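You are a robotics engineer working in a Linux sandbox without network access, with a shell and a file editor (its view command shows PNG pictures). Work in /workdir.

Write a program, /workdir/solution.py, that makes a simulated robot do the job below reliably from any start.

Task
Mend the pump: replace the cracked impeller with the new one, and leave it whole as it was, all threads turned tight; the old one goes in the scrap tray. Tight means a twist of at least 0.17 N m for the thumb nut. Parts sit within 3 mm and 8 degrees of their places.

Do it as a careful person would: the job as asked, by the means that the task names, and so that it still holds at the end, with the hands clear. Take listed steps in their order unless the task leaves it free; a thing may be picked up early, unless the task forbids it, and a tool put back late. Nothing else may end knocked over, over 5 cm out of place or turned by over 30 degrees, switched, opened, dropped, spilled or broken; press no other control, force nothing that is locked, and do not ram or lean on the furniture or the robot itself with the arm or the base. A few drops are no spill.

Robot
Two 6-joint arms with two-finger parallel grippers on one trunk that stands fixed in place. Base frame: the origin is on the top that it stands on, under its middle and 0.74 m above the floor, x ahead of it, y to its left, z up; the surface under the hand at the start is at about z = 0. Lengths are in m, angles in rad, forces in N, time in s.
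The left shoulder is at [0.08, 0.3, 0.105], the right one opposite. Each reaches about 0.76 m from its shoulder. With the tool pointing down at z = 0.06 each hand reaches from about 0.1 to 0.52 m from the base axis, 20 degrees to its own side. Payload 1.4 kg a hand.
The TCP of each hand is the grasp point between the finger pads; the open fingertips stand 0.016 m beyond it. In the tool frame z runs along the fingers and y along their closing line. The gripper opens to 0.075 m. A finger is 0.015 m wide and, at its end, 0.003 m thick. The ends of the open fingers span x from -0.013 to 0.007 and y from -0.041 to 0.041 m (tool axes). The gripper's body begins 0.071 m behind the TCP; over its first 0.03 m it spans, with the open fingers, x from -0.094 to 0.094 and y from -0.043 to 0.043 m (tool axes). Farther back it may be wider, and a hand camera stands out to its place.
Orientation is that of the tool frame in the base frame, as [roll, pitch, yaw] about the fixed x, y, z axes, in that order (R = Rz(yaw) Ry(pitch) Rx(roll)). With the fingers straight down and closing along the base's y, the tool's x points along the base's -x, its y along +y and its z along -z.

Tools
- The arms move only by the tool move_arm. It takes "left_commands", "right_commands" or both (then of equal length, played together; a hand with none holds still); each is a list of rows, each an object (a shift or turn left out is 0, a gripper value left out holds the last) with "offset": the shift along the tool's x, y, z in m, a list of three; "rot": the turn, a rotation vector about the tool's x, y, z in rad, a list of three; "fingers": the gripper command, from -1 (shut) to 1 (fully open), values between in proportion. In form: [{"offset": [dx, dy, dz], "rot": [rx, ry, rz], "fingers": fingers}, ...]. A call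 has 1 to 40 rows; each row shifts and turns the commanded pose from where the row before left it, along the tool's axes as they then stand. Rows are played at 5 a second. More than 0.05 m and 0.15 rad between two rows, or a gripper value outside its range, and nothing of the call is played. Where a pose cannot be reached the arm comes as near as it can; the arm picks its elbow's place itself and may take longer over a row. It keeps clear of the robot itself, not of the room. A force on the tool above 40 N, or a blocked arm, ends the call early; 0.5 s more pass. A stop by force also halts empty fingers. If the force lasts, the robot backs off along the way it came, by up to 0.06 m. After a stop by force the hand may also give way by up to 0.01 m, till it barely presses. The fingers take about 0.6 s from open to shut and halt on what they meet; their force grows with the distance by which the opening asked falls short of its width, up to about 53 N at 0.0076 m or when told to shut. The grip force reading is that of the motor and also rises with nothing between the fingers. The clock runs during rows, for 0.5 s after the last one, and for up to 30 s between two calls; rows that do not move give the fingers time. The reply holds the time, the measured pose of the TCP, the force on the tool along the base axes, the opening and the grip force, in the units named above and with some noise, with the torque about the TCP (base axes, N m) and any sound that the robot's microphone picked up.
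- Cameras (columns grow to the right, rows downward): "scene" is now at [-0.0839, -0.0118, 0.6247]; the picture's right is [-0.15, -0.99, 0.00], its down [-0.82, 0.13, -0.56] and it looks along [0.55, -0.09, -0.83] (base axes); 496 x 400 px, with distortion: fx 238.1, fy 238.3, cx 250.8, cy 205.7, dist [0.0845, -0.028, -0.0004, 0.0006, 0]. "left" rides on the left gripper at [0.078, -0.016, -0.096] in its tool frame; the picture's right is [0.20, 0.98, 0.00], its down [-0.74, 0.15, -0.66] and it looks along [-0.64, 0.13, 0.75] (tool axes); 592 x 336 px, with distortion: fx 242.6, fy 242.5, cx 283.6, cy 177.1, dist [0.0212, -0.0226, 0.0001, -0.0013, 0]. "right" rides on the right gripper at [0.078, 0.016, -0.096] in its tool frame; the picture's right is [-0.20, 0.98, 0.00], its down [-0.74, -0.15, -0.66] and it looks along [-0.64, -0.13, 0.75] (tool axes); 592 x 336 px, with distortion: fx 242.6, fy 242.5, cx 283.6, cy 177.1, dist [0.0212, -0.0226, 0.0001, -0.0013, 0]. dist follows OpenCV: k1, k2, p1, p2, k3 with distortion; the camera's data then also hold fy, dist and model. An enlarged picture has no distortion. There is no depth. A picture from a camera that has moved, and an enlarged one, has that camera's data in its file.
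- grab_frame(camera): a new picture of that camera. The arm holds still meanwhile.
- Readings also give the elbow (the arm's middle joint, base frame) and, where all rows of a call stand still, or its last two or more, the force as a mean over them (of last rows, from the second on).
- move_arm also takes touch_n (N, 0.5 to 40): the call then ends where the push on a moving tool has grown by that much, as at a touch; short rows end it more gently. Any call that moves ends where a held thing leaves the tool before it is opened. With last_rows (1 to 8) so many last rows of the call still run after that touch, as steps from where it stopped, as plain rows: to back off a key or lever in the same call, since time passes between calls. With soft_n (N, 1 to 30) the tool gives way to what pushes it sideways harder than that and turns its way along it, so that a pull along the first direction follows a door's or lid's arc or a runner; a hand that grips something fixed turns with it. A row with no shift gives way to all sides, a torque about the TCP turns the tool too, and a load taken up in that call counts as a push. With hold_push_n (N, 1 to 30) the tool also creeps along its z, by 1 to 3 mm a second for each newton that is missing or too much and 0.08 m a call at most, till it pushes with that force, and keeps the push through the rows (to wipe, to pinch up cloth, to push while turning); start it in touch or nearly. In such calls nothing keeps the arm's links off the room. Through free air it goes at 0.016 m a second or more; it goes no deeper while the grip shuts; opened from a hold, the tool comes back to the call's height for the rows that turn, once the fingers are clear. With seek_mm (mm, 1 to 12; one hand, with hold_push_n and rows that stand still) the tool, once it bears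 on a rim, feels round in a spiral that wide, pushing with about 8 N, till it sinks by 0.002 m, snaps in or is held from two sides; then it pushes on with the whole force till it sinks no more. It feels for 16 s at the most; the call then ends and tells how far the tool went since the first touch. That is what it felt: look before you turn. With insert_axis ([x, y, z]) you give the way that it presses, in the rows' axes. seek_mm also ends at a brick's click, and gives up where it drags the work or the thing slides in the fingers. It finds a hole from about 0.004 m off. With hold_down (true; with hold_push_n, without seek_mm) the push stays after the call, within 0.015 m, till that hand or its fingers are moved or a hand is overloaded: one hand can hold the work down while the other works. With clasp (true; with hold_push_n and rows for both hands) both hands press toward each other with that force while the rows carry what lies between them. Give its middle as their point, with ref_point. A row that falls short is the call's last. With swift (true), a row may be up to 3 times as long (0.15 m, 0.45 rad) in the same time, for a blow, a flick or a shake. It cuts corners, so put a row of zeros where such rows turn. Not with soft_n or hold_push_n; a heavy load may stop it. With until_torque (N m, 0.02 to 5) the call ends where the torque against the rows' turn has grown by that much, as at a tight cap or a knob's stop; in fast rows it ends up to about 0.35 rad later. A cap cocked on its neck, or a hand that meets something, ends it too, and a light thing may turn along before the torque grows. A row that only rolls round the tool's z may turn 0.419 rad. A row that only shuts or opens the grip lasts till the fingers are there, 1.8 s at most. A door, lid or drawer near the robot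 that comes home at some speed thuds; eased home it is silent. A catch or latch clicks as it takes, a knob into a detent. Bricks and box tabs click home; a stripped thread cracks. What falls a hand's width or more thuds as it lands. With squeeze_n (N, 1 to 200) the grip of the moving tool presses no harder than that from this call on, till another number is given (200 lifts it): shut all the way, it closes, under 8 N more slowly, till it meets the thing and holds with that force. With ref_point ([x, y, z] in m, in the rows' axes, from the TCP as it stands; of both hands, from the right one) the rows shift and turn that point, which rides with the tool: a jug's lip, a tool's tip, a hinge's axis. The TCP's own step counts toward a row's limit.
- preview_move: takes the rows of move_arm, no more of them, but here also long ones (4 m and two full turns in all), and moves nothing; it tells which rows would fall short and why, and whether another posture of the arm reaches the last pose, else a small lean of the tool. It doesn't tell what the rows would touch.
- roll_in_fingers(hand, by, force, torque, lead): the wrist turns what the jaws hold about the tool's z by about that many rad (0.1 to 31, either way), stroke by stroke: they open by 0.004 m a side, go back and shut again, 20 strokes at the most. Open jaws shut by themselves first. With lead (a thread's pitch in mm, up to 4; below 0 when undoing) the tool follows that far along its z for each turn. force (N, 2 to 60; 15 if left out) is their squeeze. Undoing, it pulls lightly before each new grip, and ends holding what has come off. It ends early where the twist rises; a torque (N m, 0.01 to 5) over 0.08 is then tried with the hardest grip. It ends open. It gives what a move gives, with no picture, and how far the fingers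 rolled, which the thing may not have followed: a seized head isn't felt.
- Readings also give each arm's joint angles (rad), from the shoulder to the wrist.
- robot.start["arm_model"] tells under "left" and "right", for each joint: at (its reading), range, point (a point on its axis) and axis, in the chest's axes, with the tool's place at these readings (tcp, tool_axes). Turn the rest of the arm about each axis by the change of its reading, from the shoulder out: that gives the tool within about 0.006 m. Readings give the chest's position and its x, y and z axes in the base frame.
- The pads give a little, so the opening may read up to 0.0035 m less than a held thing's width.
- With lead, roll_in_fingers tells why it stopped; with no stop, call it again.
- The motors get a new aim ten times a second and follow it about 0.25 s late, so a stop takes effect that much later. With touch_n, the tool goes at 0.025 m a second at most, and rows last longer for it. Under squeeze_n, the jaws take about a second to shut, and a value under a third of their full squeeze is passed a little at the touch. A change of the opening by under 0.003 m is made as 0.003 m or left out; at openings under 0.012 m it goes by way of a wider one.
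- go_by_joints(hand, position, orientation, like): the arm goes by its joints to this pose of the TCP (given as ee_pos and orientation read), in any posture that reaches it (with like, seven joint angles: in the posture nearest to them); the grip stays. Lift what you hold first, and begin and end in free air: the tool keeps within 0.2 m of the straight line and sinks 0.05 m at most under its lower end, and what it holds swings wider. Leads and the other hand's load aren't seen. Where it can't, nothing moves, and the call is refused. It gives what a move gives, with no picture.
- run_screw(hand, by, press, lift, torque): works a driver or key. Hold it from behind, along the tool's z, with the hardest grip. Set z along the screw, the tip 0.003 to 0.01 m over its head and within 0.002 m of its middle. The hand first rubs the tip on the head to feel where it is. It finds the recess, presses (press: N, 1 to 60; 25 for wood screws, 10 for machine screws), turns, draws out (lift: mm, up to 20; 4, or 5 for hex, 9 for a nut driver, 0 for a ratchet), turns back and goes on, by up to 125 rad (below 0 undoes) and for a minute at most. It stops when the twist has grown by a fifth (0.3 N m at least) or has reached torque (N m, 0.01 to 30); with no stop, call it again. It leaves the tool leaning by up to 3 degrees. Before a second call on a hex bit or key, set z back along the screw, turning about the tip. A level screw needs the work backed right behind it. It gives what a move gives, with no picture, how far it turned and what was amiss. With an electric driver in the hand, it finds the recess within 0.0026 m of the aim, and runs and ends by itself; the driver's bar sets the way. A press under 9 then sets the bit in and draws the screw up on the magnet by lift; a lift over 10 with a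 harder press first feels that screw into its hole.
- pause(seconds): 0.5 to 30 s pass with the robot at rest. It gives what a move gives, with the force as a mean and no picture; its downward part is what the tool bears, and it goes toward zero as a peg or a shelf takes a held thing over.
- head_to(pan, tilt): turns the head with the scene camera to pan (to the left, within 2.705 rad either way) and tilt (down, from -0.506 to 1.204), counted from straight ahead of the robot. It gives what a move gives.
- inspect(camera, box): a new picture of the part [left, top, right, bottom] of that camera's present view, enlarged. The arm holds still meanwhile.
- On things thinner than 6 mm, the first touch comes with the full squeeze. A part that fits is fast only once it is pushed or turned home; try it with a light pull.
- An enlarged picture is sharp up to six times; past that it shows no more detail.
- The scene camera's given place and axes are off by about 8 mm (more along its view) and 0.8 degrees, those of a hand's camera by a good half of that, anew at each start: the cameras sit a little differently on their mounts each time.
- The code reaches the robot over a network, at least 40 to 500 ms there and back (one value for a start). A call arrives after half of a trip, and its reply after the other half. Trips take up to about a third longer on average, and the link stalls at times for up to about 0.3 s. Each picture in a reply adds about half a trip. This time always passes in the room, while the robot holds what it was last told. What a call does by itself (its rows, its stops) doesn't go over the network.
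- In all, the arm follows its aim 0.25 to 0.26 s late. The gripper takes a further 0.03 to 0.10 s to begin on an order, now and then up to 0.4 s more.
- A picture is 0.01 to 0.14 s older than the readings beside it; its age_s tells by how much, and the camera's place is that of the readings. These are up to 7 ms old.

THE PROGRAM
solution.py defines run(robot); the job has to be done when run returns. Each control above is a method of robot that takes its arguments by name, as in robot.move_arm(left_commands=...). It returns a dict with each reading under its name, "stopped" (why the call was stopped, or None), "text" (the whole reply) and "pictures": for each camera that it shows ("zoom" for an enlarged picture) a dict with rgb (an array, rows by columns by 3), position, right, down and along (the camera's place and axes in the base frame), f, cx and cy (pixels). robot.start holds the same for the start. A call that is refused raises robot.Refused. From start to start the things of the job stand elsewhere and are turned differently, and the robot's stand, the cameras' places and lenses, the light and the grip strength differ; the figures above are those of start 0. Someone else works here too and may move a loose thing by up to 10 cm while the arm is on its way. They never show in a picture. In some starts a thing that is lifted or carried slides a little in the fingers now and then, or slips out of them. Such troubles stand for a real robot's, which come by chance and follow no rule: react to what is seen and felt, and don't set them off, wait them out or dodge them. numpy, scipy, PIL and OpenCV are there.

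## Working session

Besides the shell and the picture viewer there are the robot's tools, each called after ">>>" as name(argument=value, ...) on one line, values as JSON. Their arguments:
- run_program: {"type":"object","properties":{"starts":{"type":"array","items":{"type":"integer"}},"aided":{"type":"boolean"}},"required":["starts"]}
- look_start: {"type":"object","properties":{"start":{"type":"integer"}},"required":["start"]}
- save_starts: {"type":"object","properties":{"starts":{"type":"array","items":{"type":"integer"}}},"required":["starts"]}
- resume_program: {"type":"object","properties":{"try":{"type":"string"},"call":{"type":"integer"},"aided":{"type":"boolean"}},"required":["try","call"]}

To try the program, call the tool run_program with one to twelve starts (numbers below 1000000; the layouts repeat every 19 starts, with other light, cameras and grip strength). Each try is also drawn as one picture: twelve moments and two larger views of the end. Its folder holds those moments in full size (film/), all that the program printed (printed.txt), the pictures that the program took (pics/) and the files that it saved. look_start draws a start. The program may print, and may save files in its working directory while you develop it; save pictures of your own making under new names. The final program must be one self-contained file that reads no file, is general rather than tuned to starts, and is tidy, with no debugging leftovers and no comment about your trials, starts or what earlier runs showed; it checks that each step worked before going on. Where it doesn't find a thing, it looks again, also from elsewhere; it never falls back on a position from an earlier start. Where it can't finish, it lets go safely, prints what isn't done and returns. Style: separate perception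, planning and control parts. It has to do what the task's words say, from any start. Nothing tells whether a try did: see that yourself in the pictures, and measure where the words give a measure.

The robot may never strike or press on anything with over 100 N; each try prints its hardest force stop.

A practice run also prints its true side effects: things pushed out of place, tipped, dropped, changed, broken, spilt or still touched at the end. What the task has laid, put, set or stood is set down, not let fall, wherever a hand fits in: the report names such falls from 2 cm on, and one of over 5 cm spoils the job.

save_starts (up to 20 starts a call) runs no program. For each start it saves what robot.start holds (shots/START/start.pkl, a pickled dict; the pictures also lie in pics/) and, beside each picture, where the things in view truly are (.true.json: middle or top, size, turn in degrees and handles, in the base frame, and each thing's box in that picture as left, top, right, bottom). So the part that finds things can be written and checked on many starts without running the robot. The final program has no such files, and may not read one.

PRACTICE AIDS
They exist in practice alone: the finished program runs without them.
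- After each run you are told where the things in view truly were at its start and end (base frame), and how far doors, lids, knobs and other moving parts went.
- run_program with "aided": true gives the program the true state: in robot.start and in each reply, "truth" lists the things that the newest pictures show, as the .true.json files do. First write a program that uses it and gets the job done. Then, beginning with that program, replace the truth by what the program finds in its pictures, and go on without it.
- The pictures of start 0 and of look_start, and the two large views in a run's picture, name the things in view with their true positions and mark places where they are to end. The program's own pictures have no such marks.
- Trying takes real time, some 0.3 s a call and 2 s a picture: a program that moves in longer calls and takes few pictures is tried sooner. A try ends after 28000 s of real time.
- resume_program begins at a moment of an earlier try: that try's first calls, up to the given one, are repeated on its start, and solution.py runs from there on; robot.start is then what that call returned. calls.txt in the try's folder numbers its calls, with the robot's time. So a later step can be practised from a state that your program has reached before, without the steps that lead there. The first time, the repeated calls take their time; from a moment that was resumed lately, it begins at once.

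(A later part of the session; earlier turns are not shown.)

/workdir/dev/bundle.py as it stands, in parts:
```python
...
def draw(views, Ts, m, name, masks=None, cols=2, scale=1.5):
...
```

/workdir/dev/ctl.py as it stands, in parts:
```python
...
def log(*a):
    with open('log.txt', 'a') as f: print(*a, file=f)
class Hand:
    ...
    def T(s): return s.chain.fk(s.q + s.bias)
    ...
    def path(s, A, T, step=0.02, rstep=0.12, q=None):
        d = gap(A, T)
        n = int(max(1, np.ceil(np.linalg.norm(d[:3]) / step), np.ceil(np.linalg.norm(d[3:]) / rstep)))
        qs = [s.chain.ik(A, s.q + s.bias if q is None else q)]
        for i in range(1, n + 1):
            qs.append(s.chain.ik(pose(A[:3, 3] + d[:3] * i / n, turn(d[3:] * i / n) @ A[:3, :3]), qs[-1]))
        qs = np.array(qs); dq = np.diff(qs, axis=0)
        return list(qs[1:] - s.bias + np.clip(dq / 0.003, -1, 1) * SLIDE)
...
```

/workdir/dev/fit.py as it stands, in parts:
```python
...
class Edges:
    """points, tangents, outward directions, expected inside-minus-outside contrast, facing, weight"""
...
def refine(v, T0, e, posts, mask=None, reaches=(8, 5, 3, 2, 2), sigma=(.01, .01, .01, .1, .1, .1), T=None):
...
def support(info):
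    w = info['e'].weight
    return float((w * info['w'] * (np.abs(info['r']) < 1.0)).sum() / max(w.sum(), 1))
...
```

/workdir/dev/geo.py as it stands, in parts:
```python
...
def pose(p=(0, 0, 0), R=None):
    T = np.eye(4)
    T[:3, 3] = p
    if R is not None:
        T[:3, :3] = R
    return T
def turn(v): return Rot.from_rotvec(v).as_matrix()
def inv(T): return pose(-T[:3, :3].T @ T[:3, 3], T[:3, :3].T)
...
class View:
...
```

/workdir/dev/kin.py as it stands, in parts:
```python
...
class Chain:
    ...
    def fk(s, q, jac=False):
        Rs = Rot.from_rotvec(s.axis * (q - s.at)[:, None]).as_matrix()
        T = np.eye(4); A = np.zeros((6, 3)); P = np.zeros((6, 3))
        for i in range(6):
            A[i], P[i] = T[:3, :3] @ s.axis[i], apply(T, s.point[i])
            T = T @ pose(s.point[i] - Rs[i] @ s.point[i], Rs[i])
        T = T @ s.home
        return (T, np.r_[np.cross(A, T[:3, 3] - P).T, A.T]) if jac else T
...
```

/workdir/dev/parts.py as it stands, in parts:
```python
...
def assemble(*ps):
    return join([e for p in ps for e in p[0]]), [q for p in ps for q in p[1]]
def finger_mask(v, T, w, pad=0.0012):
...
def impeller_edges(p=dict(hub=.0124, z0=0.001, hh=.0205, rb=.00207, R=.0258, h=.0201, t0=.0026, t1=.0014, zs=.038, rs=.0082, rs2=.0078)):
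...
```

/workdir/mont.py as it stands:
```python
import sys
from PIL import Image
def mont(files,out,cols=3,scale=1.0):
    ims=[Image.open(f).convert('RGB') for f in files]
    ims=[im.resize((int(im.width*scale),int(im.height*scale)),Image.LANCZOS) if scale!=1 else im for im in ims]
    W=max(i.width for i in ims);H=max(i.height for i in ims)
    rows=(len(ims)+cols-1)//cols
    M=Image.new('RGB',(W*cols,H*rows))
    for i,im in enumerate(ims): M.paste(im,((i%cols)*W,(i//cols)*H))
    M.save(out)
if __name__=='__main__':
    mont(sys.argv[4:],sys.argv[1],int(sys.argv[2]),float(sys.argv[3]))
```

```bash
cd /workdir; cat runs/015_start0/log.txt | cut -c1-230 ; python mont.py /tmp/m.png 3 1 $(ls runs/015_start0/pics/*.png | tail -12)
```

```text
see new 0.94 world [188.4  95.6   1.1] [ 0.4 -0.7] hand [-8.3 -0.6 65.8] [-0.6 -0.5]
down t 353.8 p [188.8  95.9  43.2] tilt [0.1 0.4] q6 1.59 sl [-4 12  1  3  2 -4] f [0.2 0.3 0.4] tq [0.01 0.02 0.  ] w 0.0327 0.0 
see new 0.86 world [188.2  95.5   0.1] [ 0.4 -0.4] hand [ 0.3 -0.9 43.1] [-0.5  0.2]
grip t 355.9 p [188.5  95.2  41.7] tilt [-0.1  0. ] q6 1.58 sl [-4  9  1  1  2 -4] f [-1.3 -2.2 -1.2] tq [ 0.02  0.01 -0.03] w 0.0096 37.6 
see new 0.20 world [186.7  90.8   0.6] [0.5 0.1] hand [-0.3 -4.7 41.1] [-0.4  0.3]
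up t 357.4 p [187.2  94.1 116.1] tilt [-0.3 -0.7] q6 1.59 sl [ -1   6 -21   9   0   0] f [-0.3 -2.  -1.6] tq [0.01 0.   0.03] w 0.0096 37.5 
up t 358.6 p [241.8  41.4 137.8] tilt [-0.2 -0.4] q6 1.41 sl [ -4 -26  21  -1  -1 -10] f [2.  3.4 1.1] tq [ 0.01 -0.02 -0.02] w 0.0096 38.2 
over t 360.2 p [329.7 -45.9 131.5] tilt [-0.  -0.4] q6 1.48 sl [-13 -18   5   0  -6  -4] f [2.7 1.8 1.1] tq [-0.01  0.02 -0.02] w 0.0096 37.5 
hover t 361.4 p [332.4 -43.3 121.2] tilt [ 0.5 -0. ] q6 1.48 sl [-6  3  3  0  0 -6] f [-0.8 -0.7  0.8] tq [-0.04  0.06  0.01] w 0.0096 37.4 
sight hover support 0.85 [ 1.2 -3.2  1. ] [ 0.5  0.3 -0.1]
see held 0.23 world [330.  -49.6  80.4] [ 0.6 -1.1] hand [-0.1 -5.1 41.7] [-1.1  0.2]
hover t 362.9 p [332.3 -44.2 117.3] tilt [ 0.7 -1.1] q6 1.50 sl [  2   7 -12   3   5   7] f [-2.  -1.5 -0.8] tq [0.02 0.05 0.04] w 0.0096 37.8 
sight hover support 0.86 [ 0.8 -0.9  0.1] [-0.1  0.  -0.2]
see held 0.28 world [328.9 -48.4  77.5] [0.4 0. ] hand [ 1.2 -5.2 39.9] [-1.5  0.1]
checkpoint hover 204
   settle 0 [0.8 0.4 0.5] [ 0.  -0.4  0.5]
   settle 1 [-0.6  0.9  0.7] [ 0.5 -0.1  1.5]
   settle 2 [ 0.1 -0.   0.1] [ 0.1 -0.3  1.6]
in 0.072 t 367.1 p [335.1 -44.6 113.4] tilt [ 1.2 -1.1] q6 1.49 sl [  3   8  16 -11   7  -9] f [0.7 0.7 4.3] tq [-0.08  0.05 -0.01] w 0.0096 37.8 
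    foot [331.2 -47.8  73.5]
in 0.068 t 368.3 p [334.8 -44.7 113.6] tilt [ 1.4 -0.7] q6 1.50 sl [  0  -3  19 -15  -6   2] f [2.2 1.3 3.3] tq [-0.08  0.06 -0.02] w 0.0096 37.9 
    foot [331.1 -47.7  73.6]
sight part support 0.86 [-0.2  0.2 -0.2] [-0.1 -0.1  0.1]
see part 0.27 world [330.8 -47.3  73.8] [-0.5 -0.4] hand [ 1.5 -5.1 39.4] [-1.6  0. ]
in 0.064 t 370.0 p [334.1 -44.6 112.7] tilt [ 2.  -0.6] q6 1.49 sl [  0  26  20 -17   4  -7] f [-0.5 -1.8  4.7] tq [-0.04 -0.04 -0.01] w 0.0096 37.5 
    foot [330.8 -47.6  72.8]
in 0.060 t 371.2 p [334.6 -45.1 113. ] tilt [ 2.  -0.3] q6 1.49 sl [  0  11  30 -28  -7   5] f [2.2 0.4 6.6] tq [-0.1   0.06  0.02] w 0.0096 37.9 
    foot [331.3 -47.8  73. ]
sight part support 0.86 [-0.3  0.3  0.4] [-0.   0.   0.1]
see part 0.27 world [330.9 -47.3  73.6] [-0.8 -0.9] hand [ 1.4 -5.1 39.6] [-1.7  0. ]
in 0.056 t 372.9 p [334.  -44.4 112.8] tilt [ 2.1 -0.4] q6 1.49 sl [  1  30  47 -43   7  -3] f [ 2.  0. 11.] tq [-0.16  0.07 -0.06] w 0.0096 37.8 
    foot [330.8 -47.3  72.8]
in 0.052 t 374.1 p [334.1 -44.8 113.1] tilt [2.2 0.1] q6 1.49 sl [ -1  20  49 -48  -3  10] f [1.3 0.5 9.4] tq [-0.15  0.03  0.01] w 0.0096 37.4 
    foot [330.9 -47.2  73.1]
sight part support 0.85 [-0.  -0.2  0.3] [ 0.2 -0.  -0.1]
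see part 0.26 world [331.  -47.3  73.2] [-1.1 -1.7] hand [ 1.2 -5.2 40. ] [-1.9 -0.1]
in 0.048 t 375.9 p [333.4 -44.5 112.6] tilt [2.6 0.4] q6 1.49 sl [  6  48  51 -51  13   0] f [ 0.8 -0.8 13.9] tq [-0.16  0.05 -0.07] w 0.0096 37.7 
    foot [330.5 -46.8  72.5]
in 0.044 t 377.2 p [333.7 -44.7 112.4] tilt [2.7 1.3] q6 1.49 sl [  2  43  44 -46   8   8] f [ 1.5 -0.9 11.2] tq [-0.16  0.05  0.  ] w 0.0096 37.9 
    foot [330.9 -46.3  72.4]
in 0.040 t 378.4 p [333.7 -44.5 111.9] tilt [3.  1.1] q6 1.48 sl [  9  64  57 -59  19   1] f [ 1.3 -1.5 16.1] tq [-0.16  0.08 -0.01] w 0.0096 37.3 
    foot [331.1 -46.3  71.8]
relax t 379.4 p [334.  -44.8 113.1] tilt [3.  1.4] q6 1.48 sl [ 3  4 -8  6  4  1] f [-2.2 -1.7 -0.8] tq [ 0.07 -0.02 -0.04] w 0.0096 38.1 
open t 380.4 p [332.6 -45.7 113.1] tilt [2.6 1.1] q6 1.48 sl [ 3  2 -5 -3  4  1] f [-2.5 -2.5 -0.6] tq [ 0.04  0.   -0.01] w 0.0396 0.5 
sight seated support 0.80 [-0.7  1.1 -0.3] [-0.1 -0.   0.1]
[{'name': 'new impeller', 'centre': [0.333, -0.043, 0.093], 'size': [0.055, 0.048, 0.039], 'yaw': 37.0, 'tilt': 4, 'foot_top_z': [0.071, 0.115]}]
checkpoint seated 225
```

View /tmp/m.png

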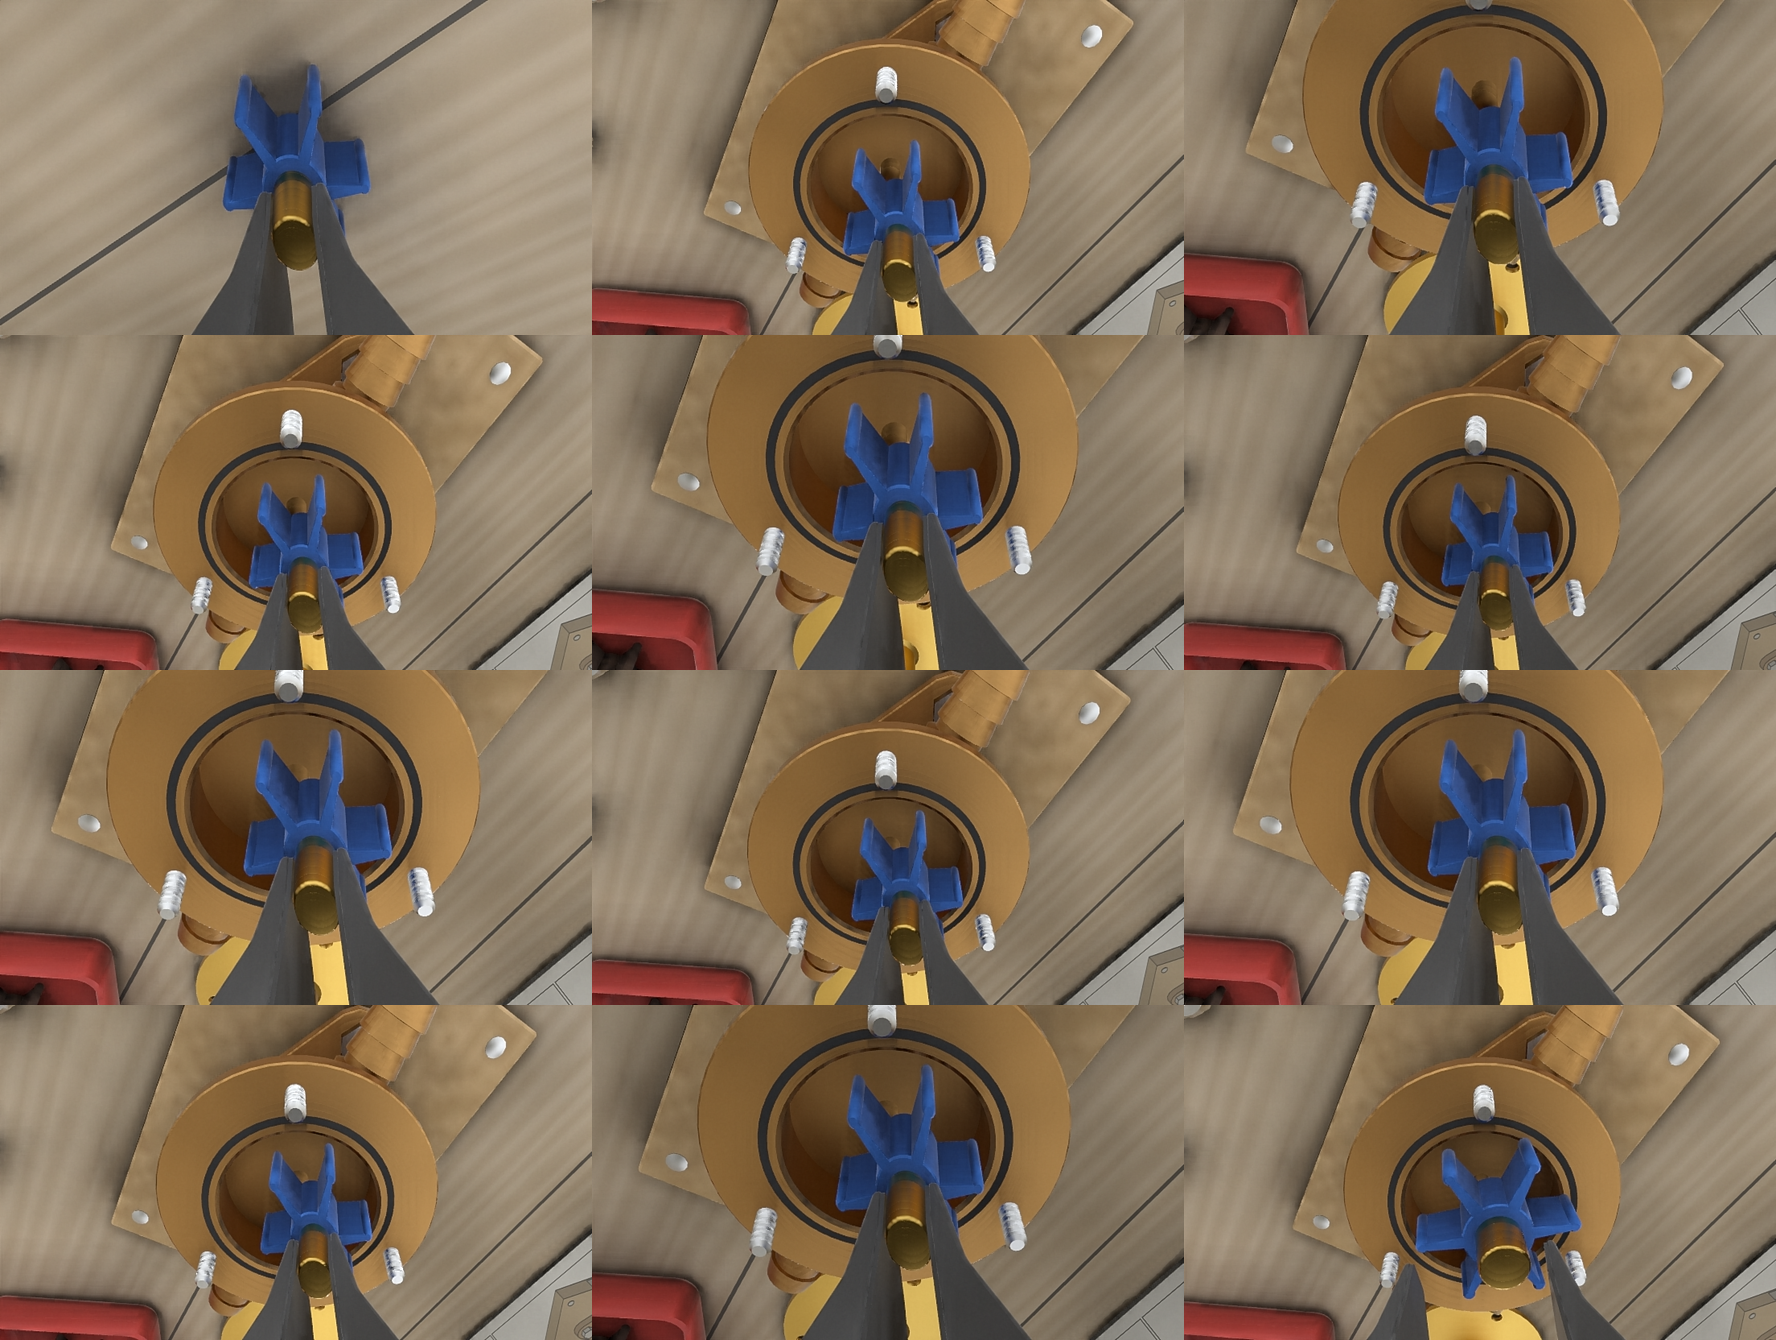

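```bash
cd /workdir
cat > /tmp/b.py <<'E'
import sys; sys.path.insert(0,'/workdir/dev')
from bundle import *
from kin import *
d = pickle.load(open('/workdir/runs/015_start0/log.pkl','rb'))
st = pickle.load(open('/workdir/shots/0/start.pkl','rb'))
ch=Chain(st['arm_model']['right'],np.array([0,0,.105]))
X=[];Y=[]
for tag,side,q,qc,f,tq,mf in d['states']:
    F,J=ch.fk(q,True); tau=-J.T@np.r_[f if mf is None else mf,tq]
    X.append(qc-q);Y.append(tau); print(tag.ljust(9),((qc-q)*1000).round().astype(int),tau.round(2))
X=np.array(X);Y=np.array(Y)
for j in range(6): print(j,np.polyfit(X[:,j],Y[:,j],1), np.std(Y[:,j]-np.polyval(np.polyfit(X[:,j],Y[:,j],1),X[:,j])))
print(J.round(3))
def squash(m,G,k):
    A=G[:3,:3].T@np.diag([1,k,1])@G[:3,:3]; e,S=m
    al=e.along@A.T; o=e.out@np.linalg.inv(A); 
    return Edges(e.P@A.T,al/np.linalg.norm(al,axis=1,keepdims=True),o/np.linalg.norm(o,axis=1,keepdims=True),e.sign,e.face,e.weight,e.tag),[s@A.T for s in S]
imp=assemble(impeller_edges())
P=[p for p in d['pics'] if p['tag'] in('new','held','part')][2:]
G=inv(P[0]['T'])@pose([.1882,.0955,0],turn([0,0,np.radians(63)])); G[1,3]=0
vs=[];Ts=[]
for p in P:
    v=View(p['pic']); mask=finger_mask(v,inv(p['mount']),p['w']); T0=inv(p['mount'])@G
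    out=[]
    for k in (.58,.6,.62,.64,.66,.68,.7,.72):
        m=squash(imp,G,k); T,info=refine(v,T0,m[0],m[1],mask,sigma=(.003,.003,.003,.02,.02,.05)); out.append((support(info),-np.abs(info['r']).mean(),k,T))
    b=max(out,key=lambda o:o[1]); H=p['mount']@b[3]
    print(p['w'],[round(o[0],2) for o in out],b[2],(H[:3,3]*1000).round(1),np.degrees(H[:2,2]).round(1)); vs.append(v);Ts.append(b[3])
draw(vs[:2],Ts[:2],squash(imp,G,b[2]),'/tmp/m.png')
E
python /tmp/b.py
```

```text
down      [-4 12  1  3  2 -4] [ 0.04  0.18  0.2   0.08  0.03 -0.01]
grip      [-4  9  1  1  2 -4] [-0.2   0.2  -0.2  -0.31  0.12  0.03]
up        [ -1   6 -21   9   0   0] [ 0.12 -0.59 -0.78 -0.44 -0.18  0.11]
up        [ -4 -26  21  -1  -1 -10] [ 0.06  0.28  1.05  0.94  0.12 -0.19]
over      [-13 -18   5   0  -6  -4] [ 0.2   0.26  0.94  0.74  0.05 -0.16]
hover     [-6  3  3  0  0 -6] [-0.02  0.23 -0.11 -0.33  0.02  0.06]
hover     [  2   7 -12   3   5   7] [-0.14 -0.28 -0.79 -0.62 -0.    0.15]
in 0.072  [  3   8  16 -11   7  -9] [ 0.12  1.11  0.89  0.03  0.08 -0.03]
in 0.068  [  0  -3  19 -15  -6   2] [ 0.29  1.41  1.76  0.68  0.11 -0.16]
in 0.064  [  0  26  20 -17   4  -7] [ 0.31  2.04  1.5   0.04  0.07 -0.02]
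in 0.060  [  0  11  30 -28  -7   5] [ 0.27  2.03  2.01  0.47  0.15 -0.09]
in 0.056  [  1  30  47 -43   7  -3] [ 0.49  4.14  3.27  0.19  0.29 -0.13]
in 0.052  [ -1  20  49 -48  -3  10] [ 0.38  3.09  2.55  0.25  0.16 -0.06]
in 0.048  [  6  48  51 -51  13   0] [ 0.65  4.43  3.06 -0.22  0.21 -0.06]
in 0.044  [  2  43  44 -46   8   8] [ 0.52  4.34  3.28  0.06  0.27 -0.04]
in 0.040  [  9  64  57 -59  19   1] [ 0.57  5.77  3.97 -0.3   0.42  0.01]
relax     [ 3  4 -8  6  4  1] [-0.05 -0.2  -0.81 -0.61 -0.01  0.08]
open      [ 3  2 -5 -3  4  1] [-0.06 -0.08 -0.45 -0.37  0.01  0.06]
0 [21.6829  0.2036] 0.22561262028671314
1 [75.5506  0.542 ] 1.006352493725059
2 [63.8643  0.0622] 0.3494380274714889
3 [-2.5919 -0.0268] 0.44703784221726706
4 [10.4298  0.0767] 0.11191758890612095
5 [ 3.8108 -0.0224] 0.09250314397640952
[[-0.252  0.007 -0.193 -0.195  0.097  0.033]
 [ 0.273  0.005 -0.138 -0.139 -0.134  0.029]
 [ 0.    -0.349 -0.253 -0.001 -0.046  0.001]
 [ 0.    -0.582 -0.582 -0.582 -0.813  0.009]
 [ 0.     0.813  0.813  0.813 -0.582  0.023]
 [ 1.     0.     0.    -0.    -0.02  -1.   ]]
0.0096 [0.39, 0.46, 0.59, 0.76, 0.92, 0.68, 0.54, 0.47] 0.66 [ 0.3 -0.3 41.3] [-0.6  0.1]
0.0096 [0.41, 0.43, 0.51, 0.68, 0.85, 0.81, 0.6, 0.51] 0.66 [ 1.9  0.1 39. ] [-0.8 -0.1]
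0.0096 [0.37, 0.45, 0.53, 0.68, 0.84, 0.81, 0.62, 0.56] 0.68 [ 0.  -0.3 42.1] [-1.  -0.2]
0.0096 [0.38, 0.53, 0.63, 0.7, 0.85, 0.84, 0.73, 0.59] 0.68 [ 0.4 -0.3 41.6] [-1.1 -0.1]
0.0096 [0.42, 0.49, 0.55, 0.67, 0.82, 0.81, 0.68, 0.57] 0.68 [ 0.  -0.4 42. ] [-1.  -0.1]
0.0096 [0.35, 0.54, 0.61, 0.67, 0.79, 0.82, 0.68, 0.58] 0.68 [ 0.4 -0.3 41.6] [-0.9 -0.1]
0.0096 [0.4, 0.49, 0.55, 0.67, 0.82, 0.81, 0.65, 0.54] 0.68 [-0.  -0.4 42.1] [-1.  -0.1]
0.0096 [0.36, 0.54, 0.62, 0.74, 0.84, 0.8, 0.69, 0.58] 0.68 [ 0.3 -0.4 41.7] [-0.9 -0. ]
0.0096 [0.4, 0.5, 0.57, 0.67, 0.8, 0.81, 0.65, 0.55] 0.68 [ 0.1 -0.4 42. ] [-0.9  0. ]
```

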